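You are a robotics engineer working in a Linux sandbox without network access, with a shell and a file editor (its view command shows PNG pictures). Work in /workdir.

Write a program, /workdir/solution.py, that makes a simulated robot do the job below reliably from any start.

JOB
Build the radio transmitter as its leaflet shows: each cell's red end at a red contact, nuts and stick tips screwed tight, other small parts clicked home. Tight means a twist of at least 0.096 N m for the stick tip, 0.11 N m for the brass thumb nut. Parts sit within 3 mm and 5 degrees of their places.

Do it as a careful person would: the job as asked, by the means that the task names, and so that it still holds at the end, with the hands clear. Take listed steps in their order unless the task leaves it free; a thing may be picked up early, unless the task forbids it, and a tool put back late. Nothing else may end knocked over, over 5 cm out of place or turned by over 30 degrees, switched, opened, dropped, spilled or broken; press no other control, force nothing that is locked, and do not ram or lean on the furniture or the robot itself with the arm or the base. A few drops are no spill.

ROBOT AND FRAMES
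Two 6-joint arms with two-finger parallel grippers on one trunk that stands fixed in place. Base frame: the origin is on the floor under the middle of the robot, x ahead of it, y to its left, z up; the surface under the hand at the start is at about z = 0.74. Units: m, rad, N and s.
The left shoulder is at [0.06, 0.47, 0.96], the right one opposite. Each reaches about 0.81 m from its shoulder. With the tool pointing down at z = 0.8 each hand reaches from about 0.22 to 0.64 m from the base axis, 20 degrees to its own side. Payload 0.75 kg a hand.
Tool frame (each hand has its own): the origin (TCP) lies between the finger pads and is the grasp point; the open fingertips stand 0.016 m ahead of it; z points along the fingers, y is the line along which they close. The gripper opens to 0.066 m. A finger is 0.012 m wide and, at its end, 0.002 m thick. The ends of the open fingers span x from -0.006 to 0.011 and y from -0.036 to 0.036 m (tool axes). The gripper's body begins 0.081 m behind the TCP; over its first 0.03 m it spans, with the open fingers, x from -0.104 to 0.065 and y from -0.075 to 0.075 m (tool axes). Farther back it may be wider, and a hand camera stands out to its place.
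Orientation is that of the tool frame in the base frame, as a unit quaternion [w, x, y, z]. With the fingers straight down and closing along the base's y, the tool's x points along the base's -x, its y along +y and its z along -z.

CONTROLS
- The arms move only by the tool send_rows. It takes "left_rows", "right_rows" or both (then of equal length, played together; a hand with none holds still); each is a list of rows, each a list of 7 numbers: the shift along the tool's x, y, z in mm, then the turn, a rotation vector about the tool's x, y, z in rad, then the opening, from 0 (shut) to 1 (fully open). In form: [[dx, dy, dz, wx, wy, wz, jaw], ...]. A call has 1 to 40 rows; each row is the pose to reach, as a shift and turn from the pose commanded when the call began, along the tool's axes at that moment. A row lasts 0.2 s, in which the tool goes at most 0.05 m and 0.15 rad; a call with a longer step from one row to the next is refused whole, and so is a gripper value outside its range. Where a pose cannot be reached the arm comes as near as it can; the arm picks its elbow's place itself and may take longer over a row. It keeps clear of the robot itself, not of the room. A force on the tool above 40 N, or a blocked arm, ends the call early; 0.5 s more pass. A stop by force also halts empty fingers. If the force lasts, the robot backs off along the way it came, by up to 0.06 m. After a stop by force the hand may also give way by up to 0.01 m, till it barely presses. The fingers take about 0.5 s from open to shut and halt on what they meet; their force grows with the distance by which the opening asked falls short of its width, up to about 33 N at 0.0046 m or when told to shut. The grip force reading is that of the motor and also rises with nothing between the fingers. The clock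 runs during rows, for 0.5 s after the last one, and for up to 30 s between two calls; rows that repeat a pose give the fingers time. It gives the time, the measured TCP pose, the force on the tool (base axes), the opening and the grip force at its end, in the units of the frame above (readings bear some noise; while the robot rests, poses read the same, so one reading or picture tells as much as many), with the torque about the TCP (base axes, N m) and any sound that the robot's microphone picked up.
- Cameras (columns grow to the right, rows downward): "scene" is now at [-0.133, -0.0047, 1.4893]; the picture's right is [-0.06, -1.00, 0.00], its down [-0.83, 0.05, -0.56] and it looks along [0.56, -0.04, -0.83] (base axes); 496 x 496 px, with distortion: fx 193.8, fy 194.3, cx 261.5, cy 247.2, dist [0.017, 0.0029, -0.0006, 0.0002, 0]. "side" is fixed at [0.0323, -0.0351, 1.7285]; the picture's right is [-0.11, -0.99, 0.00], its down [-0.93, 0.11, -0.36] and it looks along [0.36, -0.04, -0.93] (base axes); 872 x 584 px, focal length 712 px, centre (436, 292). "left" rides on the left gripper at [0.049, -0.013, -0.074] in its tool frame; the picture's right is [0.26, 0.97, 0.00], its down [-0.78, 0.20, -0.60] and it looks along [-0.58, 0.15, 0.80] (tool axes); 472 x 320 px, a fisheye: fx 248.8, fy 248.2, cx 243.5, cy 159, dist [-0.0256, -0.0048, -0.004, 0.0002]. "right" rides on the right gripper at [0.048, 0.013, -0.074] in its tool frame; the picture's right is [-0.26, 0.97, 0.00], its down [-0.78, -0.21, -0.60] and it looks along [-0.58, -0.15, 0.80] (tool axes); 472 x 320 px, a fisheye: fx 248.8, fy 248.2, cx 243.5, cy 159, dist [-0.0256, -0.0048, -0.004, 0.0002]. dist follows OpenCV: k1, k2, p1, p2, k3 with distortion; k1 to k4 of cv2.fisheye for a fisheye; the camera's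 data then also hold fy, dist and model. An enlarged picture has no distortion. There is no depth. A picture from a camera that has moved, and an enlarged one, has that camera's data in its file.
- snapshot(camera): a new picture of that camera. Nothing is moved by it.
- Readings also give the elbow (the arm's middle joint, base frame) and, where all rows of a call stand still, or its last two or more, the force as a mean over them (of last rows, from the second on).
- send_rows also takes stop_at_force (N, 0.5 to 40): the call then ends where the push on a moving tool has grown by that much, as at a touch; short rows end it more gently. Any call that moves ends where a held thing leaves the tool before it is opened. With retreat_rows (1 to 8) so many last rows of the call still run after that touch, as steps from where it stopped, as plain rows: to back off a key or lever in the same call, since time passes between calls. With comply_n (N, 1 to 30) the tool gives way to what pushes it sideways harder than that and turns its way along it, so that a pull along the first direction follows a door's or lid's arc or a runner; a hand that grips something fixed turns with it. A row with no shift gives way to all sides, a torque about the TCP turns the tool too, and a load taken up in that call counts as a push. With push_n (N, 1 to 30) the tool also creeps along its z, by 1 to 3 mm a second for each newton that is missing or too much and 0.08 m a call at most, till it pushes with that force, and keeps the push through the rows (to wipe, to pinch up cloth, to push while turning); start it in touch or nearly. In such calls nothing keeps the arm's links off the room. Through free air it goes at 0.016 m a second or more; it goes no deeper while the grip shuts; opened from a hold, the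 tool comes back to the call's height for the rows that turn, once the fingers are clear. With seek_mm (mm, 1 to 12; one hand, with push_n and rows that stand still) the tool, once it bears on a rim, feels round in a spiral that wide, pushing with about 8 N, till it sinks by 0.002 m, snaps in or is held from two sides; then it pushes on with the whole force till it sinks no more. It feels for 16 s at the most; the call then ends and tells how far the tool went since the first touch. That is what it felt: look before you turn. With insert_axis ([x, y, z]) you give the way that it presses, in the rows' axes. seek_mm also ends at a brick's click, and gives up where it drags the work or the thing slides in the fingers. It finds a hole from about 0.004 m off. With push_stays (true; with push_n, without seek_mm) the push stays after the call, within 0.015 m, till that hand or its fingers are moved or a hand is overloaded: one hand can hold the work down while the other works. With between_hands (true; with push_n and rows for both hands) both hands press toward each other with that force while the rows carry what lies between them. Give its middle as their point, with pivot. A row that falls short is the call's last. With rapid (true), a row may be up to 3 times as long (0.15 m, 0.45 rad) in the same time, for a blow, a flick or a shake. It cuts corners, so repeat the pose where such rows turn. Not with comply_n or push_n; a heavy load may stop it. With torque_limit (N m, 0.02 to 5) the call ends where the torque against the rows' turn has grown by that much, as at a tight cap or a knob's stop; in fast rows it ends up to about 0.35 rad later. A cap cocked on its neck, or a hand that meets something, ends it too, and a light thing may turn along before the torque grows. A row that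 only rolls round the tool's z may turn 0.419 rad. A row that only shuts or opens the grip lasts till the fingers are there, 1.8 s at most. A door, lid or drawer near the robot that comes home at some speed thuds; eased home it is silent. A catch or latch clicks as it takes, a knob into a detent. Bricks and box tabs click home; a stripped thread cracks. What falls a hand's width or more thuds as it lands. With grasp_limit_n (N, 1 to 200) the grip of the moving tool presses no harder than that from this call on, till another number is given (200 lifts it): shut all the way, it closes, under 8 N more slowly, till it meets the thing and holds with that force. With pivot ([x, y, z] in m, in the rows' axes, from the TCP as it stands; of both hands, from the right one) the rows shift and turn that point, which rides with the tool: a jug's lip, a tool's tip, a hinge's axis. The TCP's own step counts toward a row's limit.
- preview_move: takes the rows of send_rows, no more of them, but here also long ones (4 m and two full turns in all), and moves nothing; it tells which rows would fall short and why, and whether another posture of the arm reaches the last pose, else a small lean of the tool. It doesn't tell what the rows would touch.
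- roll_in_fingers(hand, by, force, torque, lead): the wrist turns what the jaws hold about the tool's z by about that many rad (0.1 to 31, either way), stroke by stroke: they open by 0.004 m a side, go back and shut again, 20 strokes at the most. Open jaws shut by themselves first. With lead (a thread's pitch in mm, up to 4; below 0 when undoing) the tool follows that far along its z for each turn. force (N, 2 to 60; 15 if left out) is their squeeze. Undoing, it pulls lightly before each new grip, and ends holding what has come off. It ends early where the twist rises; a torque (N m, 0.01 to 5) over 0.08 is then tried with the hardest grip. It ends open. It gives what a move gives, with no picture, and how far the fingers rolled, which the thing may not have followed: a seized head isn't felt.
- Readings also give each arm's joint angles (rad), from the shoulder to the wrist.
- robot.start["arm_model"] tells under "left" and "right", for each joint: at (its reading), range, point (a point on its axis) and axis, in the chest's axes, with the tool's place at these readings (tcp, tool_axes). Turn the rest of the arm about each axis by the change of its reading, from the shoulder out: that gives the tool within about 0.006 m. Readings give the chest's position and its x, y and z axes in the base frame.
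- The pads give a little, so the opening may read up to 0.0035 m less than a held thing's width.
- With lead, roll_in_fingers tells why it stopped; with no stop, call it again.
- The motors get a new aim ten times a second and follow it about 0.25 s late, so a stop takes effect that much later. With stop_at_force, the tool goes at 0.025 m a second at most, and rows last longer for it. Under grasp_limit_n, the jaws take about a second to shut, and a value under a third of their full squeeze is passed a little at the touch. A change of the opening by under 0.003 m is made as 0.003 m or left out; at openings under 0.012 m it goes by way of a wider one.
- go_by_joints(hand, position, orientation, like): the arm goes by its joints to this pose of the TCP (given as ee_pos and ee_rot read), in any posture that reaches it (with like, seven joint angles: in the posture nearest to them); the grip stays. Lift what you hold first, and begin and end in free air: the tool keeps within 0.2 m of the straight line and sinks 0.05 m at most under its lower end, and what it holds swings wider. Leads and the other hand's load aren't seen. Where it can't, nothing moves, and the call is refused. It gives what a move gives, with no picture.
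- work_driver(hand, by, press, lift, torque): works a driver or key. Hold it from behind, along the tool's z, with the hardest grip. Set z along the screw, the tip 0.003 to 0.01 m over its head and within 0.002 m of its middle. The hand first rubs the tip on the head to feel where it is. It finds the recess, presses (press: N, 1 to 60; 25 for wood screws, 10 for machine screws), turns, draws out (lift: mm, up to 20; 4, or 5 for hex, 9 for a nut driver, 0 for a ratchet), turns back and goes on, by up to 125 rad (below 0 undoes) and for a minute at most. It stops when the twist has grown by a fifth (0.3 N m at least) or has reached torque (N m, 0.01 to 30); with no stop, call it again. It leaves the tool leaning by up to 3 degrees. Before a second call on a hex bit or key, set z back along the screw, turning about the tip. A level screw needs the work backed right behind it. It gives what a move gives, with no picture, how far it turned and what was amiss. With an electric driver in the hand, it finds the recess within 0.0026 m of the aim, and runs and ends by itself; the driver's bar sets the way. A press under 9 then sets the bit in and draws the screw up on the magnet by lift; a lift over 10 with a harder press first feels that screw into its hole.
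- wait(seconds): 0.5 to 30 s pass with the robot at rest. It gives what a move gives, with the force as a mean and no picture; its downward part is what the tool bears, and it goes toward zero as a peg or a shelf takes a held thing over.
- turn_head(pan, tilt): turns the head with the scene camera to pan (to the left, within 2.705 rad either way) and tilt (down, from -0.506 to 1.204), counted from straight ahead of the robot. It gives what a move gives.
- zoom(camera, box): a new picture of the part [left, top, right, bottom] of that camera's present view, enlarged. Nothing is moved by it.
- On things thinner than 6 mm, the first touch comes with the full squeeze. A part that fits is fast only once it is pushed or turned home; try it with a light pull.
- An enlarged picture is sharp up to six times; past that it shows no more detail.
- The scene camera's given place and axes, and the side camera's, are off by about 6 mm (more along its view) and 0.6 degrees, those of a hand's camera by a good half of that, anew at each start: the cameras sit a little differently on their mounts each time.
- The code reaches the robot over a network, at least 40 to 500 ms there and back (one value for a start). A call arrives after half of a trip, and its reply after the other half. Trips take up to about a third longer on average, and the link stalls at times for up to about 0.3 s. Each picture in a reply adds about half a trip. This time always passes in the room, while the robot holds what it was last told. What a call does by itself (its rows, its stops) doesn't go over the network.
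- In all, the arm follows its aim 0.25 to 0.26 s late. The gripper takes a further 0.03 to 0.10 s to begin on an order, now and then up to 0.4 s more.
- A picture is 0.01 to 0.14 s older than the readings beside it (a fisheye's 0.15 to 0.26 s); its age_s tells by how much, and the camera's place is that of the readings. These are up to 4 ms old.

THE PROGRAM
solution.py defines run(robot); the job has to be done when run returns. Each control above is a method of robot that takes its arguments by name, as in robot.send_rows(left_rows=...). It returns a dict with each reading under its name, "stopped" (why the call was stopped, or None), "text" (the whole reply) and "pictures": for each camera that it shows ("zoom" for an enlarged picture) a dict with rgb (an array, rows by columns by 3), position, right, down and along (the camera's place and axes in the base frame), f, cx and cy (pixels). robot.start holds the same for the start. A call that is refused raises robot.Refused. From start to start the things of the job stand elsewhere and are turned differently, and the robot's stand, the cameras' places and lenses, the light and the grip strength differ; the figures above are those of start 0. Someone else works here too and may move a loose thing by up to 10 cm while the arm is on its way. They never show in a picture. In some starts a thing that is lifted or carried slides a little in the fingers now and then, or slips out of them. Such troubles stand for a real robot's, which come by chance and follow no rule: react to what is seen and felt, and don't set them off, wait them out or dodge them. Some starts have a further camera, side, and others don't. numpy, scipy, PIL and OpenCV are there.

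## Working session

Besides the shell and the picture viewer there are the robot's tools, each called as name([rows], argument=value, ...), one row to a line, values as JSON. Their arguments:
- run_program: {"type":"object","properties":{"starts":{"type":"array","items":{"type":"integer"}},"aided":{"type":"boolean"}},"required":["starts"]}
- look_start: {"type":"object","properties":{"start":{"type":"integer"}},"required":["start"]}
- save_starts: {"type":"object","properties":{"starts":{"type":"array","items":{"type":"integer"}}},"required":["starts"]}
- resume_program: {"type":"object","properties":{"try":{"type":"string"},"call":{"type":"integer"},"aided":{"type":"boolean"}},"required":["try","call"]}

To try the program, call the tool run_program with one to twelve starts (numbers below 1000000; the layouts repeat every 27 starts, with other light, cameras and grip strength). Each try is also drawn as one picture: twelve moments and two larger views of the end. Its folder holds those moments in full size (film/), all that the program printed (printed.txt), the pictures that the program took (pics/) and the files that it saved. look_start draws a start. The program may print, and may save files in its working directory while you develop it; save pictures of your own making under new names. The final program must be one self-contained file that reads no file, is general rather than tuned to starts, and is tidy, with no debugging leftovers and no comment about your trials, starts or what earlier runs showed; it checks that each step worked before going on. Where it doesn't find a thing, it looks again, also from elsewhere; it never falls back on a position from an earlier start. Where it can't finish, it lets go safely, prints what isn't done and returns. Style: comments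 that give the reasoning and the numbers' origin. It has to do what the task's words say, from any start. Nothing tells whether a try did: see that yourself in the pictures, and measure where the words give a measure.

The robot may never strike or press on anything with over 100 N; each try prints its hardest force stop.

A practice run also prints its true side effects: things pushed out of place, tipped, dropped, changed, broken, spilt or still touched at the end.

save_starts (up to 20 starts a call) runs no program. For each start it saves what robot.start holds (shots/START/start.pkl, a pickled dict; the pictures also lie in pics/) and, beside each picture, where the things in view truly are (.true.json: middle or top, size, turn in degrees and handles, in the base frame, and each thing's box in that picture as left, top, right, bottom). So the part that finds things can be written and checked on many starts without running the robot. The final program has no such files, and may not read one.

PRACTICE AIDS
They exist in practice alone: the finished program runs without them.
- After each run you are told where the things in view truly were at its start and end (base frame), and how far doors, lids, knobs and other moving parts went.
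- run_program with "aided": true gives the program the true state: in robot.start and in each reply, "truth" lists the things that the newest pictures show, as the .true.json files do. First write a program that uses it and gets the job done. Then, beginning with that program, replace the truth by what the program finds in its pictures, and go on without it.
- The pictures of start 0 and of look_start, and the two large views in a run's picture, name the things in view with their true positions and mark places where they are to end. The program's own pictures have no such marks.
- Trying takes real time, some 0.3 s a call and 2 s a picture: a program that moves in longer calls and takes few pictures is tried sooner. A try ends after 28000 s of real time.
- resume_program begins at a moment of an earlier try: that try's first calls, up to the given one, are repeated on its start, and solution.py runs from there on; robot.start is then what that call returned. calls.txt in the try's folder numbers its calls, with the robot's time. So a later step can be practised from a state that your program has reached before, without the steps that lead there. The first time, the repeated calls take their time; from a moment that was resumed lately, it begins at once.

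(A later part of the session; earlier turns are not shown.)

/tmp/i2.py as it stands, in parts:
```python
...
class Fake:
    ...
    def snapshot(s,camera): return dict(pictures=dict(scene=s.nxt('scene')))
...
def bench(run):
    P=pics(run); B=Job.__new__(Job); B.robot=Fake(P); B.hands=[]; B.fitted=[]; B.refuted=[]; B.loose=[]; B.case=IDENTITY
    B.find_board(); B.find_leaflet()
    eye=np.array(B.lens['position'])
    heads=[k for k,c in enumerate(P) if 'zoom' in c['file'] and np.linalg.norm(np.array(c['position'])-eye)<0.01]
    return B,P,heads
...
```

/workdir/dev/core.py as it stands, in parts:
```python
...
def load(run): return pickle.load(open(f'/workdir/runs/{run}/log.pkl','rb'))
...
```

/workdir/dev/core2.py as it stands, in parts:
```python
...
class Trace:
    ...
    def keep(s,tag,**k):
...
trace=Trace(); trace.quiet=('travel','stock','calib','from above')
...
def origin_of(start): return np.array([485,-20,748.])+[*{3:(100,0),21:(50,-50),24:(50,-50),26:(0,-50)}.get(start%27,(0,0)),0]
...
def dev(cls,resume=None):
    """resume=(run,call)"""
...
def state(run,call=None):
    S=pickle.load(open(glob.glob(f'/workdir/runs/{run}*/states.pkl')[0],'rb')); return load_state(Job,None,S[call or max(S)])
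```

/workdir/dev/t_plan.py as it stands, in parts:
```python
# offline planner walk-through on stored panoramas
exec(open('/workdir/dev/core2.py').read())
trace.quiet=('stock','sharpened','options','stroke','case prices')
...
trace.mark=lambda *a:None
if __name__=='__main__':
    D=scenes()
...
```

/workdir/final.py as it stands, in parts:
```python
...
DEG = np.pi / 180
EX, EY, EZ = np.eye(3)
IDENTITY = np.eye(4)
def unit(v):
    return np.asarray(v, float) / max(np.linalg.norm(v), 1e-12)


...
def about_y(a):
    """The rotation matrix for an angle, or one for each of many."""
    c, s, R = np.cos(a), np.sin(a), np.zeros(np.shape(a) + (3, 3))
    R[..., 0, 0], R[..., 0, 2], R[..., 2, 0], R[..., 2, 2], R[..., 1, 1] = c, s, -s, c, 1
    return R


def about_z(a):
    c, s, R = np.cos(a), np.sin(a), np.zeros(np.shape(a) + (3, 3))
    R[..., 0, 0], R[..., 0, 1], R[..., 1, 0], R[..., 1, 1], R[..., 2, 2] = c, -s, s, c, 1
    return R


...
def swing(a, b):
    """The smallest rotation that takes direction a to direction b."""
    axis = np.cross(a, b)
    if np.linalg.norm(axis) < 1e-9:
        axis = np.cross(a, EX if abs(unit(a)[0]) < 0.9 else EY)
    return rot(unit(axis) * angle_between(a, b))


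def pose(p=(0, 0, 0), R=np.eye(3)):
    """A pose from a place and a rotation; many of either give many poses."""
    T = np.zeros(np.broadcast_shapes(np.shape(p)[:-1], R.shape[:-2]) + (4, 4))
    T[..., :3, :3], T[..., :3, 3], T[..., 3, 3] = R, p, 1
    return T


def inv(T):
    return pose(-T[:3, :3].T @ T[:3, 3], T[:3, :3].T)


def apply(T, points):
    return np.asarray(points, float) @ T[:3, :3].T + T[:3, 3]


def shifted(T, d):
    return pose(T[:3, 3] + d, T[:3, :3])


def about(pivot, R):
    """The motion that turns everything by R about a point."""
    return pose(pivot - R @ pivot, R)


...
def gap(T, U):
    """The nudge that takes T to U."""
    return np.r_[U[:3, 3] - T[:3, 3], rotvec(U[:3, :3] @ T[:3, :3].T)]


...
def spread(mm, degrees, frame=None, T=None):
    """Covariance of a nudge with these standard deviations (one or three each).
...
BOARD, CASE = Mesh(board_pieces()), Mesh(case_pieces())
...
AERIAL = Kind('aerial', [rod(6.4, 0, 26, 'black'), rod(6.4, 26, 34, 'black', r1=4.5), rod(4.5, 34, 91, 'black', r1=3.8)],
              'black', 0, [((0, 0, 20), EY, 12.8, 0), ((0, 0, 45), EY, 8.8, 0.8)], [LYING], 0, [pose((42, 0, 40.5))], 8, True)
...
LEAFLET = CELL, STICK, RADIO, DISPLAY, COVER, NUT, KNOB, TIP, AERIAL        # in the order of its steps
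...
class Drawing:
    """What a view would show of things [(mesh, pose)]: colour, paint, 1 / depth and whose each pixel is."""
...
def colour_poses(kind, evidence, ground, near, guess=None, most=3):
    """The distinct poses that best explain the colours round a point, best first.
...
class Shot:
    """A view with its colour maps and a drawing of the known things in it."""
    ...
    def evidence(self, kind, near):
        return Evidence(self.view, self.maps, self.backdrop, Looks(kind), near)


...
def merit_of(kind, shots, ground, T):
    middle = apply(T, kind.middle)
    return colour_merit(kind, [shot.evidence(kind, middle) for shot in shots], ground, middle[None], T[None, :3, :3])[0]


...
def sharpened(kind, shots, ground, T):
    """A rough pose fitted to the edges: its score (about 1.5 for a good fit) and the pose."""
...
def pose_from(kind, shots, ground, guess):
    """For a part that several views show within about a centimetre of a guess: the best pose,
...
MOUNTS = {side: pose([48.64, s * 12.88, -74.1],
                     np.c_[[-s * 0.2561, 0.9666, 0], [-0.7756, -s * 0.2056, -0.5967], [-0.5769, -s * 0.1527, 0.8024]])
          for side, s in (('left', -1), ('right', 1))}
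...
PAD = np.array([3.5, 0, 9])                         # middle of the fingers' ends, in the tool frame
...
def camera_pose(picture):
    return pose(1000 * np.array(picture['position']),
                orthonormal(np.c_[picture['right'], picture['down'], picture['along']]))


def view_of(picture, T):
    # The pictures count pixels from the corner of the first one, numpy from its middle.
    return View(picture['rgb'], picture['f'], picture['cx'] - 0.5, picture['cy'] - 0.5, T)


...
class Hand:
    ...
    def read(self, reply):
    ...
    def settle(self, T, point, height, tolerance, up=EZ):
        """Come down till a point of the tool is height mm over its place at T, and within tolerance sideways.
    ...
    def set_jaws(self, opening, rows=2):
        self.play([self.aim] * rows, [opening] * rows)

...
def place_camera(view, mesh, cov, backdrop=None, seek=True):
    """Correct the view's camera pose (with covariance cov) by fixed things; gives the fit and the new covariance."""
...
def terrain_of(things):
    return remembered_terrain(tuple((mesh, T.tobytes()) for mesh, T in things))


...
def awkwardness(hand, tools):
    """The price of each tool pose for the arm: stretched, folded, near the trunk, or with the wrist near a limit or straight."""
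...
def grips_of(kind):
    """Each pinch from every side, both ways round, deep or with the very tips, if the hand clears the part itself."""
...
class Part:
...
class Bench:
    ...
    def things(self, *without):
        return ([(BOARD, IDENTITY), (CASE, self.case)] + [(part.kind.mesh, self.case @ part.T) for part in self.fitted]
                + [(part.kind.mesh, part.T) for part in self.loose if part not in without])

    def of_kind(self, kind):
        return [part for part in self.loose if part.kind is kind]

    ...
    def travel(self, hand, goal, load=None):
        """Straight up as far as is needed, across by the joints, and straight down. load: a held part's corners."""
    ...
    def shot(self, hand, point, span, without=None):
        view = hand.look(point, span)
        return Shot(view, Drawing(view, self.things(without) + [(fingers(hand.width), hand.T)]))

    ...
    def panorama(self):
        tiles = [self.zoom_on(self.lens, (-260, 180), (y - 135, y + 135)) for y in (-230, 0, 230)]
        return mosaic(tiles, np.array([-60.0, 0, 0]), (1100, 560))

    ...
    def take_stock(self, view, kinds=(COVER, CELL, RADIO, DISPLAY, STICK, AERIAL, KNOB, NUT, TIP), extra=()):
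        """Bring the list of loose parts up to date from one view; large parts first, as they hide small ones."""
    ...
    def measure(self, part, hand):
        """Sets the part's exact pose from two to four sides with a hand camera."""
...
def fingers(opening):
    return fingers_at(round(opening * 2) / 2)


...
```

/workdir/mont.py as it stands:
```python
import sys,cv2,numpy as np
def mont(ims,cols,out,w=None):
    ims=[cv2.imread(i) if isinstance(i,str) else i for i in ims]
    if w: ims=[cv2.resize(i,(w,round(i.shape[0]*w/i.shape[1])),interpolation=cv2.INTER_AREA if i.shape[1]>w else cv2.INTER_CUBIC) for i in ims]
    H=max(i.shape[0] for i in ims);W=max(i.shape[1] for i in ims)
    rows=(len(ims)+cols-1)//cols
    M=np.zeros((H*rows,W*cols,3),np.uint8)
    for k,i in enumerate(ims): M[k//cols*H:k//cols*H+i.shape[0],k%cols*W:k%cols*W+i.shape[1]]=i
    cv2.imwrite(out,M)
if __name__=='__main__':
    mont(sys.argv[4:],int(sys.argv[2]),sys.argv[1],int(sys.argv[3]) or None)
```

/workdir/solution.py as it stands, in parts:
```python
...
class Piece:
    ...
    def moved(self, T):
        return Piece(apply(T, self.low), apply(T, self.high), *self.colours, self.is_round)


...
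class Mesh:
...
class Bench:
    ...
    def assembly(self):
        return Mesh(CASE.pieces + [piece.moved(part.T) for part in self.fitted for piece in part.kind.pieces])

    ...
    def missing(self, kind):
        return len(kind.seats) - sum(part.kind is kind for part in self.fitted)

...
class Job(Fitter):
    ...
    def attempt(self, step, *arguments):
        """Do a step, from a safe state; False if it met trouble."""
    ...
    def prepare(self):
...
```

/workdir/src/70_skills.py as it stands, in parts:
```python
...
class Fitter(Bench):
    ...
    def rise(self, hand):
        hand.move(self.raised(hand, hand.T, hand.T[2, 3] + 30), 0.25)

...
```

View /tmp/m.png

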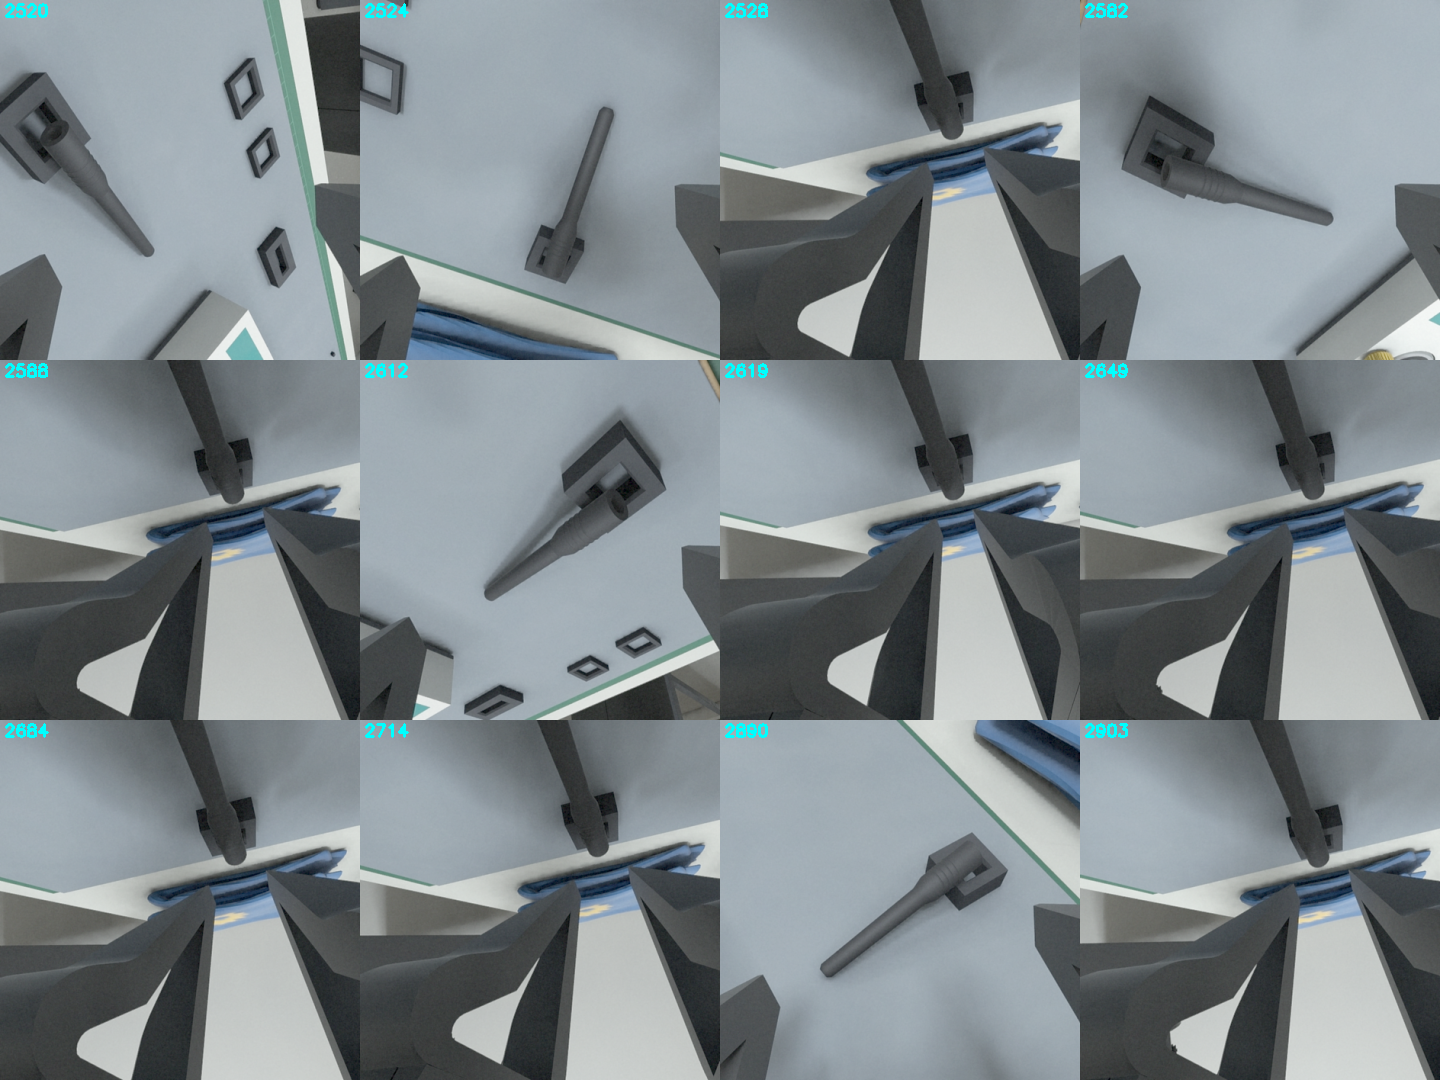

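```bash
cd /workdir && cat > /tmp/a1.py <<'EOF'
exec(open('/workdir/dev/core2.py').read())
import json
def hv(n,run='054_start409'):
    c=json.load(open(f'runs/{run}/pics/{n}_zoom.json')); c['rgb']=cv2.imread(f'runs/{run}/pics/{n}_zoom.png')[...,::-1].copy()
    return view_of(c,shifted(camera_pose(c),-origin_of(409)))
if __name__=='__main__':
    # one rigid correction per view, from the board's features
    ims=[]; V={}
    for n in (2520,2524,2549,2553,2578,2582,2608,2612,2886,2890,2896):
        try: v=hv(n)
        except Exception as e: print(n,e); continue
        best=None
        for k in range(1):
            f=place_camera(v,BOARD,spread(8,2.0)); 
        print(n,v.size,round(f.match,2),f.count,gap(v.T,f.T)/np.repeat([1,DEG],3))
        v.T=f.T; V[n]=v
        d=Drawing(v,[(BOARD,IDENTITY)]); im=(255*(v.rgb/255.)**0.55).astype(np.uint8)
        e=cv2.Canny(d.rgb.astype(np.uint8),10,30)>0; im[e]=(0,255,0); ims.append(cv2.resize(im,(360,360),interpolation=cv2.INTER_AREA))
    while len(ims)%4: ims.append(ims[0]*0)
    cv2.imwrite('/tmp/m.png',np.vstack([np.hstack(ims[i:i+4]) for i in range(0,len(ims),4)])[...,::-1])
EOF
python3 /tmp/a1.py; grep -n "" runs/054_start409/calls.txt | sed -n '2436,2470p' | awk '{printf "%s:%s ", $1,$4}'
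```

```text
2520 (472, 472) 0.63 700 [ -1.94   9.68 -13.67  -0.36  -1.42   2.12]
2524 (472, 472) 0.85 500 [-1.79 -4.3  -6.99  0.3  -1.89  2.71]
2549 (472, 472) 0.83 573 [ 4.88  9.83 -5.52 -0.78  1.01  3.3 ]
2553 (472, 472) 0.53 419 [ -9.26   4.55 -15.58  -1.51  -2.8    1.55]
2578 (472, 472) 0.78 436 [ 3.76  7.46 -0.94 -0.02  0.95  1.48]
2582 (472, 472) 0.75 233 [ 6.18  3.83 -6.93 -0.72 -1.87  3.37]
2608 (472, 472) 0.9 610 [ 2.45  1.3  -2.53  0.06 -0.68  3.97]
2612 (472, 472) 0.74 608 [-5.64 10.97 -5.78 -1.61 -2.06  2.84]
2886 (496, 496) 0.96 700 [-5.91 -0.6   3.92 -0.46 -0.02 -0.19]
2890 (472, 472) 0.75 329 [ 1.87 12.08 -2.97 -0.57  1.61  2.14]
2896 (472, 472) 0.7 350 [ -4.7    5.16 -15.58  -0.75  -2.44   1.57]
2436:2436:send_rows 2437:2437:go_by_joints 2438:2438:send_rows 2439:2439:zoom 2440:2440:zoom 2441:2441:zoom 2442:2442:send_rows 2443:2443:send_rows 2444:2444:zoom 2445:2445:send_rows 2446:2446:send_rows 2447:2447:send_rows 2448:2448:zoom 2449:2449:send_rows 2450:2450:send_rows 2451:2451:send_rows 2452:2452:zoom 2453:2453:send_rows 2454:2454:send_rows 2455:2455:send_rows 2456:2456:send_rows 2457:2457:send_rows 2458:2458:send_rows 2459:2459:wait 2460:2460:wait 2461:2461:send_rows 2462:2462:send_rows 2463:2463:send_rows 2464:2464:send_rows 2465:2465:go_by_joints 2466:2466:send_rows 2467:2467:zoom 2468:2468:zoom 2469:2469:zoom 2470:2470:send_rows 
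```

View /tmp/m.png

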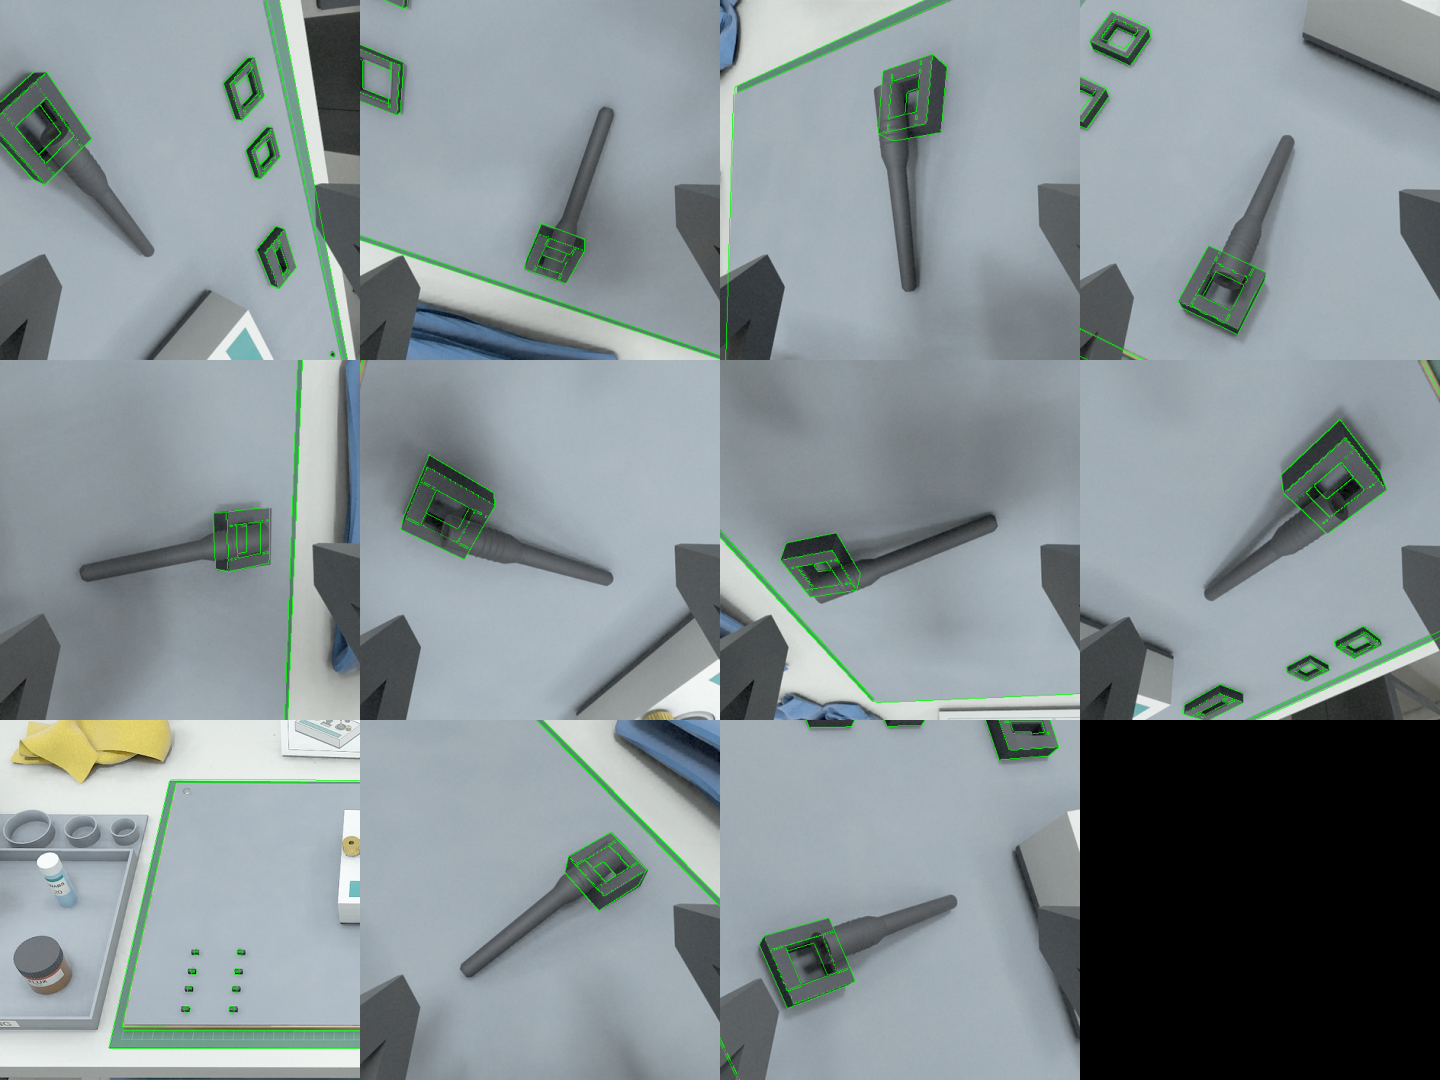

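```bash
cd /workdir && cat > /tmp/a2.py <<'EOF'
exec(open('/tmp/a1.py').read().split("if __name__")[0])
def shots_of(ns):
    out=[]
    for n in ns:
        v=hv(n); v.T=place_camera(v,BOARD,spread(8,2.0)).T
        out.append(Shot(v,Drawing(v,[(BOARD,IDENTITY)])))
    return out
ground=terrain_of([(BOARD,IDENTITY)])
d=unit(np.array([-8,90,-15.])); R=swing(EZ,d); true=pose(np.array([-54,-208,12.])-R@AERIAL.middle,R)
flip=true@about(AERIAL.middle,about_y(np.pi))
if __name__=='__main__':
  for ns in ((2520,2524),(2549,2553),(2578,2582),(2608,2612),(2890,2896)):
    S=shots_of(ns)
    print(ns)
    for name,T in [('true',true),('flip',flip)]+[('col',T) for T in colour_poses(AERIAL,[s.evidence(AERIAL,apply(true,AERIAL.middle)) for s in S],ground,apply(true,AERIAL.middle))]:
        sc,U=sharpened(AERIAL,S,ground,T); print('  ',name,T[:3,2],'->',round(sc,2),'merit',round(merit_of(AERIAL,S,ground,U),2),apply(U,AERIAL.middle),U[:3,2])
EOF
python3 /tmp/a2.py
```

```text
(2520, 2524)
   true [-0.09  0.98 -0.16] -> 1.43 merit 0.65 [ -53.32 -210.45   13.19] [-0.08  0.98 -0.17]
   flip [ 0.09 -0.98  0.16] -> 0.86 merit 0.49 [ -53.49 -209.1    11.88] [ 0.01 -0.98  0.19]
   col [-0.07  1.   -0.02] -> 1.51 merit 0.7 [ -53.43 -210.4    11.21] [-0.08  0.98 -0.16]
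   col [ 0.03 -1.    0.01] -> 1.03 merit 0.72 [ -51.79 -224.42    8.35] [ 0.03 -1.    0.02]
(2549, 2553)
   true [-0.09  0.98 -0.16] -> 1.52 merit 0.67 [ -52.8  -209.85   12.82] [-0.09  0.98 -0.19]
   flip [ 0.09 -0.98  0.16] -> 0.95 merit 0.59 [ -52.63 -210.88   13.19] [ 0.16 -0.96  0.21]
   col [-0.1   0.99 -0.08] -> 1.55 merit 0.7 [ -52.5  -210.18   12.1 ] [-0.09  0.98 -0.19]
(2578, 2582)
   true [-0.09  0.98 -0.16] -> 1.42 merit 0.72 [ -51.64 -209.93   10.39] [-0.07  0.97 -0.23]
   flip [ 0.09 -0.98  0.16] -> 0.95 merit 0.57 [ -51.9  -207.97   10.39] [ 0.14 -0.96  0.25]
   col [-0.1   0.99 -0.03] -> 1.29 merit 0.7 [ -51.18 -209.98    7.2 ] [-0.07  0.98 -0.2 ]
   col [ 0.12 -0.99 -0.04] -> 0.99 merit 0.68 [ -51.33 -214.74    9.05] [ 0.1  -0.99  0.01]
(2608, 2612)
   true [-0.09  0.98 -0.16] -> 1.36 merit 0.59 [ -52.56 -210.55   12.8 ] [-0.08  0.98 -0.2 ]
   flip [ 0.09 -0.98  0.16] -> 0.83 merit 0.42 [ -52.52 -208.95   12.63] [ 0.08 -0.95  0.3 ]
   col [ 0.02 -1.   -0.  ] -> 0.74 merit 0.43 [ -51.88 -217.92   14.78] [ 0.06 -0.95  0.32]
   col [-0.05  1.   -0.07] -> 1.46 merit 0.71 [ -52.66 -210.67   12.19] [-0.08  0.98 -0.2 ]
(2890, 2896)
   true [-0.09  0.98 -0.16] -> 1.49 merit 0.69 [ -54.19 -207.18   13.22] [-0.06  0.99 -0.16]
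   flip [ 0.09 -0.98  0.16] -> 0.75 merit 0.43 [ -54.05 -208.17   13.52] [ 0.13 -0.98  0.17]
   col [-0.1   0.99 -0.03] -> 1.34 merit 0.67 [ -54.09 -206.37   11.65] [-0.06  0.99 -0.12]
```

```bash
cd /workdir && cat > /tmp/a3.py <<'EOF'
exec(open('/tmp/a2.py').read().split("if __name__")[0])
for n in (2528,2558,2588,2619,2649,2684,2714,2903):
    v=hv(n); v.T=place_camera(v,BOARD,spread(8,2.0)).T
    tool=v.T@inv(MOUNTS['right']); pad=apply(tool,PAD)
    print(n,'pad',pad,'z',tool[:3,2],'y',tool[:3,1],'x',tool[:3,0])
print('true ends',true[:3,3],apply(true,(0,0,20)),apply(true,(0,0,91)))
exec(open('/tmp/i2.py').read().split("if __name__")[0].replace("exec(open('/workdir/dev/core2.py').read())",""))
trace.quiet=()
B,P,heads=bench('054_start409')
B.case=pose((-11,-6,0),about_z(-1*DEG))
for k in LEAFLET[:8]:
    for s in k.seats: B.fitted.append(Part(k,s))
for n in (2515,2544,2572,2884):
    B.robot.k=next(i for i,c in enumerate(P) if c['file'].split('/')[-1].startswith(str(n))); v=B.panorama(); B.loose=[]
    B.take_stock(v,[AERIAL]); print([(p.middle,p.T[:3,2]) for p in B.loose]); g=B.loose[0].T
    if n==2515:
        for ns in ((2520,2524),(2549,2553),(2578,2582)):
            T,sc,lead=pose_from(AERIAL,shots_of(ns),ground,g); print('   ->',apply(T,AERIAL.middle),T[:3,2],sc,lead)
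EOF
python3 /tmp/a3.py
```

```text
Traceback (most recent call last):
  File "/tmp/a3.py", line 1, in <module>
    exec(open('/tmp/a2.py').read().split("if __name__")[0])
    ~~~~^^^^^^^^^^^^^^^^^^^^^^^^^^^^^^^^^^^^^^^^^^^^^^^^^^^
  File "<string>", line 1
    exec(open('/tmp/a1.py').read().split("
                                         ^
SyntaxError: unterminated string literal (detected at line 1)
```

```bash
cd /workdir && sed -i '1s/.*/exec(open("\/tmp\/a2.py").read().split("\\nif __name__")[0])/' /tmp/a3.py && python3 /tmp/a3.py
```

```text
2528 pad [ -52.05 -241.97   51.4 ] z [ 0.05 -0.75 -0.66] y [ 1.    0.07 -0.01] x [-0.05  0.66 -0.75]
2558 pad [ -50.25 -239.42   49.36] z [ 0.04 -0.75 -0.66] y [ 1.    0.06 -0.01] x [-0.05  0.66 -0.75]
2588 pad [ -51.53 -240.33   48.59] z [ 0.05 -0.75 -0.65] y [ 1.    0.07 -0.  ] x [-0.05  0.65 -0.76]
2619 pad [ -51.59 -241.39   50.19] z [ 0.04 -0.76 -0.65] y [ 1.    0.06 -0.01] x [-0.05  0.65 -0.76]
2649 pad [ -52.74 -240.82   51.27] z [ 0.04 -0.76 -0.65] y [ 1.    0.06 -0.01] x [-0.05  0.65 -0.76]
2684 pad [ -51.29 -240.88   49.89] z [ 0.04 -0.75 -0.66] y [ 1.    0.06 -0.01] x [-0.05  0.66 -0.75]
2714 pad [ -51.59 -243.83   51.27] z [ 0.03 -0.75 -0.66] y [ 1.    0.05 -0.01] x [-0.04  0.66 -0.75]
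2903 pad [ -52.79 -238.11   47.89] z [ 0.02 -0.75 -0.66] y [ 1.    0.04 -0.01] x [-0.04  0.66 -0.75]
true ends [ -50.03 -252.71   19.45] [ -51.77 -233.06   16.18] [ -57.97 -163.29    4.55]
   0 from above 0.76
   0 board 0.86 700
   0 leaflet [190. -35.] -3.00 0.99
   0 stock aerial [(1.52, [-50.0, -210.0, 6.0]), (0.99, [-198.0, 370.0, -2.0]), (0.69, [-203.0, -93.0, -1.0]), (0.72, [-205.0, -119.0, 2.0]), (1.46, [-74.0, -203.0, 37.0])]
[(array([ -49.99, -210.5 ,    6.5 ]), array([-0.2 ,  0.98, -0.  ]))]
   -> [ -52.94 -210.99    8.9 ] [-0.1   0.99 -0.03] 1.2589056132918337 1.2589056132918337
   -> [ -52.35 -210.13   11.66] [-0.09  0.98 -0.19] 1.619668299144081 0.7145035021597409
   -> [ -51.29 -209.79    8.51] [-0.07  0.97 -0.21] 1.3684835866383962 0.2887853932368547
   0 stock aerial [(1.34, [-52.0, -212.0, 11.0]), (1.0, [-197.0, 371.0, -2.0]), (0.62, [-207.0, -72.0, -1.0]), (0.56, [-208.0, 96.0, -1.0]), (1.48, [-77.0, -216.0, 40.0])]
[(array([ -76.75, -215.52,   40.05]), array([-0.49, -0.48,  0.72]))]
   0 stock aerial [(1.44, [-53.0, -212.0, 6.0]), (0.89, [-198.0, 370.0, -2.0]), (0.64, [-203.0, -123.0, -1.0]), (0.6, [-208.0, 106.0, -1.0]), (1.48, [-72.0, -200.0, 35.0])]
[(array([ -72.2 , -200.09,   35.29]), array([-0.51,  0.62,  0.6 ]))]
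   0 stock aerial [(1.49, [-52.0, -209.0, 8.0]), (0.95, [-196.0, 370.0, -2.0]), (0.67, [-207.0, -66.0, -1.0]), (0.43, [-208.0, 70.0, -1.0]), (1.4, [-78.0, -217.0, 38.0])]
[(array([ -51.7 , -209.25,    7.71]), array([-0.13,  0.99, -0.07]))]
```

```bash
cd /workdir && cat > dev/late.py <<'EOF'
# resume an untraced try late: measure the arms on the assembled case, then go on with the given kinds
exec(open('/workdir/dev/core2.py').read())
def late(job, case, done):
    global CASE
    bare=CASE
    job.fitted=[Part(k,s) for k in done for s in k.seats]
    CASE=Mesh([p.moved(case) for p in job.assembly().pieces]); fitted=job.fitted; job.fitted=[]
    job.missing=lambda kind:0
    job.prepare()
    del job.missing
    CASE=bare; job.fitted=fitted; job.case=case
@dev(Job)
def run(job):
    late(job, pose((-11,-6,0),about_z(-1*DEG)), LEAFLET[:8])
    for _ in range(3):
        if job.missing(AERIAL): job.attempt(job.fit_one,AERIAL)
    any(job.attempt(job.park) for _ in range(3))
    print([(k.name,job.missing(k)) for k in LEAFLET if job.missing(k)] or 'built', job.trouble)
EOF
cp solution.py old/final_053.py; cp dev/late.py solution.py; sed -n 2432,2440p runs/054_start409/calls.txt
```

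```text
2432 3940.9 s send_rows
2433 3942.1 s wait
2434 3943.2 s wait
2435 3944.1 s go_by_joints
2436 3946.9 s send_rows
2437 3947.8 s go_by_joints
2438 3949.2 s send_rows
2439 3949.3 s zoom
2440 3949.5 s zoom
```

resume_program(try="054_start409", call=2439)

```text
start 409: the program crashed; ended at 3949 s after 0 calls; force stops 0; side effects: none; picture: runs/055_start409/film.png
truly, at the start (base frame, m): stick unit middle [0.592, -0.149, 0.776], turned 18.0 degrees; stick unit middle [0.58, -0.267, 0.776], turned -94.0 degrees; transmitter cover middle [0.479, 0.205, 0.773], turned 1.0 degrees; lithium cell middle [0.34, 0.097, 0.757], turned -36.0 degrees; stick tip middle [0.294, -0.181, 0.755], turned 35.0 degrees; trim knob middle [0.425, -0.143, 0.756], turned 23.0 degrees; brass thumb nut middle [0.311, -0.288, 0.754], turned -160.0 degrees; lithium cell middle [0.36, 0.195, 0.757], turned 90.0 degrees; stick tip middle [0.362, -0.247, 0.755], turned 149.0 degrees; trim knob middle [0.263, -0.14, 0.749], turned -90.0 degrees; brass thumb nut middle [0.481, -0.286, 0.754], turned -169.0 degrees; display module middle [0.516, -0.227, 0.757], turned 53.0 degrees; radio module middle [0.587, 0.026, 0.76], turned -72.0 degrees; transmitter aerial middle [0.435, -0.275, 0.794], turned -90.0 degrees; grey project board middle [0.455, -0.02, 0.75], turned -90.0 degrees; transmitter case middle [0.485, -0.02, 0.773], turned -90.0 degrees
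truly, at the end (base frame, m): stick unit middle [0.481, 0.025, 0.782], turned -91.0 degrees; stick unit middle [0.48, -0.078, 0.782], turned -92.0 degrees; transmitter cover middle [0.474, -0.026, 0.779], turned -91.0 degrees; lithium cell middle [0.43, 0.015, 0.767], turned -91.0 degrees; stick tip middle [0.481, 0.025, 0.814], turned -83.0 degrees; trim knob middle [0.525, -0.075, 0.797], turned -50.0 degrees; brass thumb nut middle [0.479, -0.11, 0.794], turned 114.0 degrees; lithium cell middle [0.43, -0.067, 0.766], turned -90.0 degrees; stick tip middle [0.48, -0.078, 0.814], turned 101.0 degrees; trim knob middle [0.526, 0.021, 0.797], turned 53.0 degrees; brass thumb nut middle [0.481, 0.058, 0.794], turned 80.0 degrees; display module middle [0.462, -0.026, 0.773], turned -90.0 degrees; radio module middle [0.516, -0.027, 0.776], turned -90.0 degrees; transmitter aerial middle [0.432, -0.23, 0.76], turned 40.0 degrees; dusting brush middle [0.34, 0.465, 0.783], turned -90.0 degrees; alcohol bottle middle [0.445, 0.47, 0.788], turned -90.0 degrees
Traceback (most recent call last):
  File "<string>", line 67, in run
  File "/workdir/src/80_job.py", line 7, in __init__
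    super().__init__(robot)
    ~~~~~~~~~~~~~~~~^^^^^^^
  File "/workdir/src/70_skills.py", line 52, in __init__
    super().__init__(robot)
    ~~~~~~~~~~~~~~~~^^^^^^^
  File "/workdir/src/60_bench.py", line 25, in __init__
    self.hands = [Hand(robot, side) for side in SHOULDERS]
                  ~~~~^^^^^^^^^^^^^
  File "/workdir/src/40_hand.py", line 129, in __init__
    self.lens = robot.start['pictures'][side]
                ~~~~~~~~~~~~~~~~~~~~~~~^^^^^^
KeyError: 'left'
```

```bash
cd /workdir && python3 - <<'EOF'
s=open('dev/late.py').read()
s=s.replace("@dev(Job)\n","""def make(R):
    r=R.wait(seconds=0.5); r['pictures']={c:R.snapshot(camera=c)['pictures'][c] for c in ('left','right')}
    R.start=r
    return Job(R)
@dev(make)
""")
open('dev/late.py','w').write(s)
EOF
cp dev/late.py solution.py; grep -n "class Spy" -A16 dev/core.py
```

```text
81:class Spy:
82-    """robot wrapper that logs"""
83-    def __init__(s,robot): s.robot=robot; s.start=robot.start; s.Refused=robot.Refused; s.log=[]; s.truth=robot.start.get('truth')
84-    def __getattr__(s,name):
85-        def f(**k):
86-            r=getattr(s.robot,name)(**k); s.log.append(dict(name=name,k=k,r={a:b for a,b in r.items() if a!='pictures'}))
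87-            if r.get('truth'): s.truth=r['truth']
88-            return r
89-        return f
90-def tool_R(yaw,tilt=0,roll=0): return about_z(yaw*DEG)@about_y(-tilt*DEG)@rot([roll*DEG,0,0])@np.diag([-1.,1,-1])
91-def true_bench(start):
92-    aer=[t for t in start['truth'] if t['name']=='transmitter aerial'][0]
93-    return pose(np.round(np.array(aer['centre'])*1000)-[435,-275,794]+[485,-20,748])
94-def vdump(v): return dict(rgb=v.rgb,f=v.f,cx=v.centre[0],cy=v.centre[1],T=v.T.copy())
95-def vload(d): return View(d['rgb'],d['f'],d['cx'],d['cy'],d['T'].copy())
96-def view_pose(hand,target,dist,yaw,tilt,roll=0,lean=0.3):
97-    R=tool_R(yaw,tilt,roll); M=pose((0,0,0),R)@hand.model.mount
```

resume_program(try="054_start409", call=2439)

```text
start 409: the program ran to its end; ended at 4303 s after 212 calls; force stops 0; side effects: none; picture: runs/056_start409/film.png
truly, at the start (base frame, m): stick unit middle [0.592, -0.149, 0.776], turned 18.0 degrees; stick unit middle [0.58, -0.267, 0.776], turned -94.0 degrees; transmitter cover middle [0.479, 0.205, 0.773], turned 1.0 degrees; lithium cell middle [0.34, 0.097, 0.757], turned -36.0 degrees; stick tip middle [0.294, -0.181, 0.755], turned 35.0 degrees; trim knob middle [0.425, -0.143, 0.756], turned 23.0 degrees; brass thumb nut middle [0.311, -0.288, 0.754], turned -160.0 degrees; lithium cell middle [0.36, 0.195, 0.757], turned 90.0 degrees; stick tip middle [0.362, -0.247, 0.755], turned 149.0 degrees; trim knob middle [0.263, -0.14, 0.749], turned -90.0 degrees; brass thumb nut middle [0.481, -0.286, 0.754], turned -169.0 degrees; display module middle [0.516, -0.227, 0.757], turned 53.0 degrees; radio module middle [0.587, 0.026, 0.76], turned -72.0 degrees; transmitter aerial middle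 [0.435, -0.275, 0.794], turned -90.0 degrees; grey project board middle [0.455, -0.02, 0.75], turned -90.0 degrees; transmitter case middle [0.485, -0.02, 0.773], turned -90.0 degrees
truly, at the end (base frame, m): stick unit middle [0.481, 0.025, 0.782], turned -91.0 degrees; stick unit middle [0.48, -0.078, 0.782], turned -92.0 degrees; transmitter cover middle [0.474, -0.026, 0.779], turned -91.0 degrees; stick tip middle [0.481, 0.025, 0.814], turned -83.0 degrees; trim knob middle [0.525, -0.075, 0.797], turned -50.0 degrees; brass thumb nut middle [0.479, -0.11, 0.794], turned 114.0 degrees; stick tip middle [0.48, -0.078, 0.814], turned 101.0 degrees; trim knob middle [0.526, 0.021, 0.797], turned 53.0 degrees; brass thumb nut middle [0.481, 0.058, 0.794], turned 80.0 degrees; display module middle [0.462, -0.026, 0.773], turned -90.0 degrees; radio module middle [0.516, -0.027, 0.776], turned -90.0 degrees; transmitter aerial middle [0.431, -0.231, 0.76], turned 40.0 degrees; dusting brush middle [0.34, 0.465, 0.783], turned -90.0 degrees; alcohol bottle middle [0.445, 0.47, 0.788], turned -90.0 degrees; flux jar middle [0.345, 0.365, 0.765], turned -90.0 degrees; folded club t-shirt middle [0.43, -0.468, 0.771], turned -89.0 degrees
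[('aerial', 1)] the grip on the aerial is 7 mm wide, not 13
calls 212 real 177 s
```

```bash
cd /workdir && cut -c1-200 runs/056_start409/trace.txt; cat > /tmp/a4.py <<'EOF'
exec(open('/workdir/dev/core2.py').read())
L=pickle.load(open('runs/056_start409/log.pkl','rb'))['log']; B=state('056_start409'); h=B.hands[1]
for i,e in enumerate(L):
    if 122<=i+1<=140 and e['name']=='send_rows' and 'right_rows' in e['k']:
        h.read(e['r']); T=h.T; print(i+1,'pad',apply(T,PAD),'ends',apply(T,(9,0,16)),apply(T,(-1.5,0,16)),'w',round(h.width,1),h.force,e['r']['right_finger_force'])
EOF
python3 /tmp/a4.py
```

```text
  11 board 0.94 700
  12 leaflet [190. -35.] -3.00 0.99
  15 overview case 0.92 [ 0.15 -0.26  0.01  0.    0.    0.01]
 116 overview case 0.91 [ 0.16 -0.26  0.01  0.    0.    0.01]
 119 overview case 0.92 [ 0.2  -0.34  0.01  0.    0.    0.01]
 119 == state aerial 99s
 119 options [(0.7, [-71, -208, 37], 0, 0)]
 126 measure aerial 2 1.43 0.55 [ -53.88 -210.9     7.67] [-0.09  0.98 -0.17]
 126 grip 6.89 right [ -54.36 -205.72   20.28] [ 0.02 -0.17 -0.99] 8.80
 130 last look aerial 0.66 186 0.93 [-0.16 -0.56  0.11] [1.28 0.16 0.01]
 139 settled 8 [-0.19  0.01 -0.98] 0.60
 141 gripped 4.60 8.80
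 141 !! TROUBLE Trouble the grip on the aerial is 5 mm wide, not 9 @ grip:90 < take:94 < carry:138 < fit_one:210
 152 overview case 0.92 [ 0.2  -0.36  0.01  0.    0.    0.01]
 152 == state aerial 125s
 152 options [(6.9, [-54, -211, 9], 0, 0)]
 159 measure aerial 2 1.33 0.54 [ -54.77 -210.97   11.6 ] [-0.09  0.98 -0.2 ]
 159 grip 3.97 right [ -53.07 -229.82   26.62] [ 0.07 -0.75 -0.65] 12.80
 165 last look aerial 0.85 184 0.22 [-0.05  0.82 -0.17] [ 0.11  0.03 -0.03]
 171 settled 5 [ 0.48  0.85 -0.49] 0.50
 173 gripped 7.10 12.80
 173 !! TROUBLE Trouble the grip on the aerial is 7 mm wide, not 13 @ grip:90 < take:94 < carry:138 < fit_one:210
 184 overview case 0.92 [ 0.2  -0.36  0.02  0.    0.    0.01]
 184 == state aerial 153s
 184 options [(3.7, [-55, -210, 12], 0, 0)]
 191 measure aerial 2 1.53 0.73 [ -55.29 -211.08   11.72] [-0.09  0.97 -0.21]
 191 grip 3.97 right [ -53.64 -229.84   26.85] [ 0.07 -0.76 -0.65] 12.80
 197 last look aerial 0.90 180 0.22 [ 0.26  0.86 -0.14] [-0.02  0.02  0.09]
 202 settled 4 [ 0.45  0.26 -0.16] 0.50
 204 gripped 7.10 12.80
 204 !! TROUBLE Trouble the grip on the aerial is 7 mm wide, not 13 @ grip:90 < take:94 < carry:138 < fit_one:210
123 pad [ -85.08 -244.52  119.62] ends [ -86.03 -248.7   111.82] [ -82.99 -238.8   113.54] w 65.9 [-1.  -1.1  0.4] 0.0
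124 pad [ -61.21 -255.36  127.  ] ends [ -57.29 -257.23  119.24] [ -64.57 -249.94  121.23] w 65.9 [-3.1 -1.  -0.6] 0.0
125 pad [ -60.93 -255.26  127.25] ends [ -57.   -257.14  119.48] [ -64.28 -249.84  121.47] w 65.9 [-2.37 -0.81 -0.16] 0.1
127 pad [ -61.12 -255.16  127.41] ends [ -57.22 -257.02  119.63] [ -64.52 -249.75  121.65] w 22.7 [-2.09 -0.72 -0.1 ] 0.0
128 pad [ -54.08 -210.71   43.1 ] ends [ -53.43 -217.28   37.12] [ -54.43 -206.98   35.35] w 22.7 [-3.  -2.2  0.6] 0.0
129 pad [ -53.99 -210.67   43.12] ends [ -53.34 -217.24   37.15] [ -54.34 -206.94   35.38] w 22.7 [-2.44 -2.13  0.35] 0.0
131 pad [ -53.78 -212.76   20.43] ends [ -53.21 -219.2    14.31] [ -54.15 -208.86   12.77] w 22.7 [ 1.  -0.1  2. ] 0.1
132 pad [ -54.24 -212.19   17.71] ends [ -53.65 -218.62   11.59] [ -54.61 -208.28   10.06] w 22.7 [0.5 1.3 0.2] 0.1
133 pad [ -54.9 -211.5   14.6] ends [ -54.3  -217.93    8.47] [ -55.29 -207.59    6.95] w 22.7 [ 0.6 -1.1  1.6] 0.0
134 pad [ -55.18 -211.65   14.14] ends [ -54.59 -218.09    8.01] [ -55.58 -207.75    6.48] w 22.7 [-0.5 -0.6  0.7] 0.0
135 pad [ -54.93 -210.06   13.23] ends [ -54.32 -216.48    7.1 ] [ -55.29 -206.14    5.58] w 22.7 [ 0.  -0.4  1.4] 0.1
136 pad [ -54.91 -210.11   12.84] ends [ -54.3  -216.53    6.71] [ -55.27 -206.19    5.19] w 22.7 [ 0.1 -0.2  0.6] 0.0
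137 pad [ -54.92 -210.12   12.79] ends [ -54.31 -216.54    6.65] [ -55.29 -206.2     5.14] w 22.7 [-0.6  1.4 -0.1] 0.0
138 pad [ -53.34 -212.19   12.77] ends [ -52.74 -218.61    6.63] [ -53.69 -208.26    5.12] w 22.7 [-1.   0.6  0.6] 0.1
139 pad [ -54.28 -211.16   12.44] ends [ -53.66 -217.58    6.31] [ -54.66 -207.24    4.79] w 22.7 [-0.1  0.4  0.6] 0.0
140 pad [ -54.4  -211.1    12.37] ends [ -53.78 -217.52    6.23] [ -54.78 -207.18    4.72] w 4.6 [-0.26 -0.34  1.9 ] 33.5
```

```bash
cd /workdir && for f in runs/0[345]*/trace.txt; do awk -v f=$f '$2=="measure"{m=$0; k=$3} $2=="grip"{g=$0} $2=="gripped" && k=="aerial" && g!=""{print substr(f,6,12), $3,$4, "|", substr(m,index(m,"[")), "|", substr(g,index(g,"[")); g=""}' $f; done | tr -s ' ' | awk '!($2>11.3 && $2<12.4 && $0 ~ /(0\.9[0-9]|1\. ?)\] \|/)' | cut -c1-170 | head -40; cat runs/0[345]*/trace.txt | awk '$2=="gripped"{d=$4-$3; k=$4; if(d>2.6||d<-0.5) print $3,$4}' | sort -k2 -n | tr '\n' ';'
```

```text
037_start1/t 11.30 12.80 | [ -49.36 -255.46 44.31] [0. 0. 1.] | [ -49.15 -257.33 32.44] [-0.05 0.38 -0.92] 12.80
039_start138 11.20 12.80 | [ -49.71 -254.43 45.15] [ 0. -0. 1.] | [ -55.6 -246.92 26.28] [ 0.37 -0.48 -0.8 ] 12.80
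040_start132 11.30 12.80 | [ -48.48 -254.72 44.76] [ 0. -0. 1.] | [ -48.6 -253.69 30.77] [ 0.04 -0.38 -0.93] 12.80
040_start156 11.20 12.80 | [ -49.03 -255.22 44.26] [0. 0. 1.] | [ -49.42 -257.04 32.39] [ 0.08 0.37 -0.92] 12.80
043_start150 11.30 12.80 | [ -48.71 -255.48 44.63] [ 0. -0. 1.] | [ -49.51 -254.82 30.64] [ 0.29 -0.24 -0.93] 12.80
044_start133 11.30 12.80 | [ -49.13 -255. 44.62] [ 0. -0. 1.] | [ -49.9 -254.34 30.63] [ 0.29 -0.25 -0.92] 12.80
045_start135 11.30 12.80 | [ -48.94 -255.21 44.64] [ 0. -0. 1.] | [ -50.35 -253.96 32.78] [ 0.28 -0.26 -0.92] 12.80
050_start218 11.30 12.80 | [ -49.22 -255.45 45.49] [0. 0.01 1. ] | [ -49.17 -256.56 31.5 ] [-0.04 0.37 -0.93] 12.80
050_start259 11.30 12.80 | [ -49.08 -254.14 44.72] [ 0. -0. 1.] | [ -49.93 -253.52 30.73] [ 0.3 -0.22 -0.93] 12.80
051_start249 11.00 12.80 | [ -48.32 -255.02 44.58] [0. 0. 1.] | [ -47.87 -255.23 30.61] [ 0.24 -0.1 -0.97] 12.80
056_start409 4.60 8.80 | [ -53.88 -210.9 7.67] [-0.09 0.98 -0.17] | [ -54.36 -205.72 20.28] [ 0.02 -0.17 -0.99] 8.80
056_start409 7.10 12.80 | [ -54.77 -210.97 11.6 ] [-0.09 0.98 -0.2 ] | [ -53.07 -229.82 26.62] [ 0.07 -0.75 -0.65] 12.80
056_start409 7.10 12.80 | [ -55.29 -211.08 11.72] [-0.09 0.97 -0.21] | [ -53.64 -229.84 26.85] [ 0.07 -0.76 -0.65] 12.80
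8.30 7.60;8.30 7.60;8.40 7.60;8.40 7.60;8.60 7.60;4.60 8.80;7.10 12.80;7.10 12.80;21.50 20;22.60 21.40;9.70 23.60;37.00 36.00;37.10 36.00;37.10 36.00;37.10 36.00;37.10 36.00;
```

```bash
cd /workdir && cat > solution.py <<'EOF'
exec(open('/workdir/dev/core2.py').read())
@dev(Job, resume=('056_start409',119))
def run(job):
    part=job.of_kind(AERIAL)[0]; hand=job.hands[1]
    job.measure(part,hand); job.measure(part,hand)
    T0=part.T
    g=grips_of(AERIAL)
    for z,depth,width in ((45,11,8.8),(60,11,8.4)):
        ax=part.T[:3,2]; y=unit(np.cross(ax,EZ)); 
        best=None
        for s in (1,-1):
            R=np.c_[np.cross(s*y,-EZ),s*y,-EZ]; tool=pose(apply(part.T,(0,0,z))-R@(PAD[0],0,depth),R)
            p=awkwardness(hand,tool[None])[0]
            if best is None or p<best[0]: best=(p,tool)
        tool=best[1]; print('price',best[0],tool[:3,3])
        hand.set_jaws(20); job.travel(hand,shifted(tool,30*EZ)); print(hand.settle(tool,PAD,0.3,1.0))
        def pic(tag): trace.keep(tag,shots=[job.shot(hand,apply(hand.T,PAD),60,part)],kind='aerial',T=part.T,found=part.T,things=job.things(part)+[(fingers(hand.width),hand.T)])
        pic('open')
        for o in (14,10,6,0):
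            hand.set_jaws(o,4); print(z,'asked',o,'width',hand.width,hand.force,job.robot.log[-1]['r']['right_finger_force'],apply(hand.T,PAD))
        pic('shut')
        if z==60:
            job.rise(hand); print('risen',hand.width); pic('up'); hand.settle(tool,PAD,0.3,1.0)
        hand.set_jaws(20,4); job.rise(hand)
EOF
sed -n 119,121p runs/056_start409/calls.txt; wc -l runs/056_start409/calls.txt; head -3 runs/056_start409/calls.txt; tail -1 runs/056_start409/calls.txt
```

```text
119 226.2 s zoom
120 226.4 s zoom
121 237.8 s send_rows
2651 runs/056_start409/calls.txt
1 2.0 s go_by_joints
2 3.5 s go_by_joints
3 4.8 s turn_head
2651 4302.9 s send_rows
```

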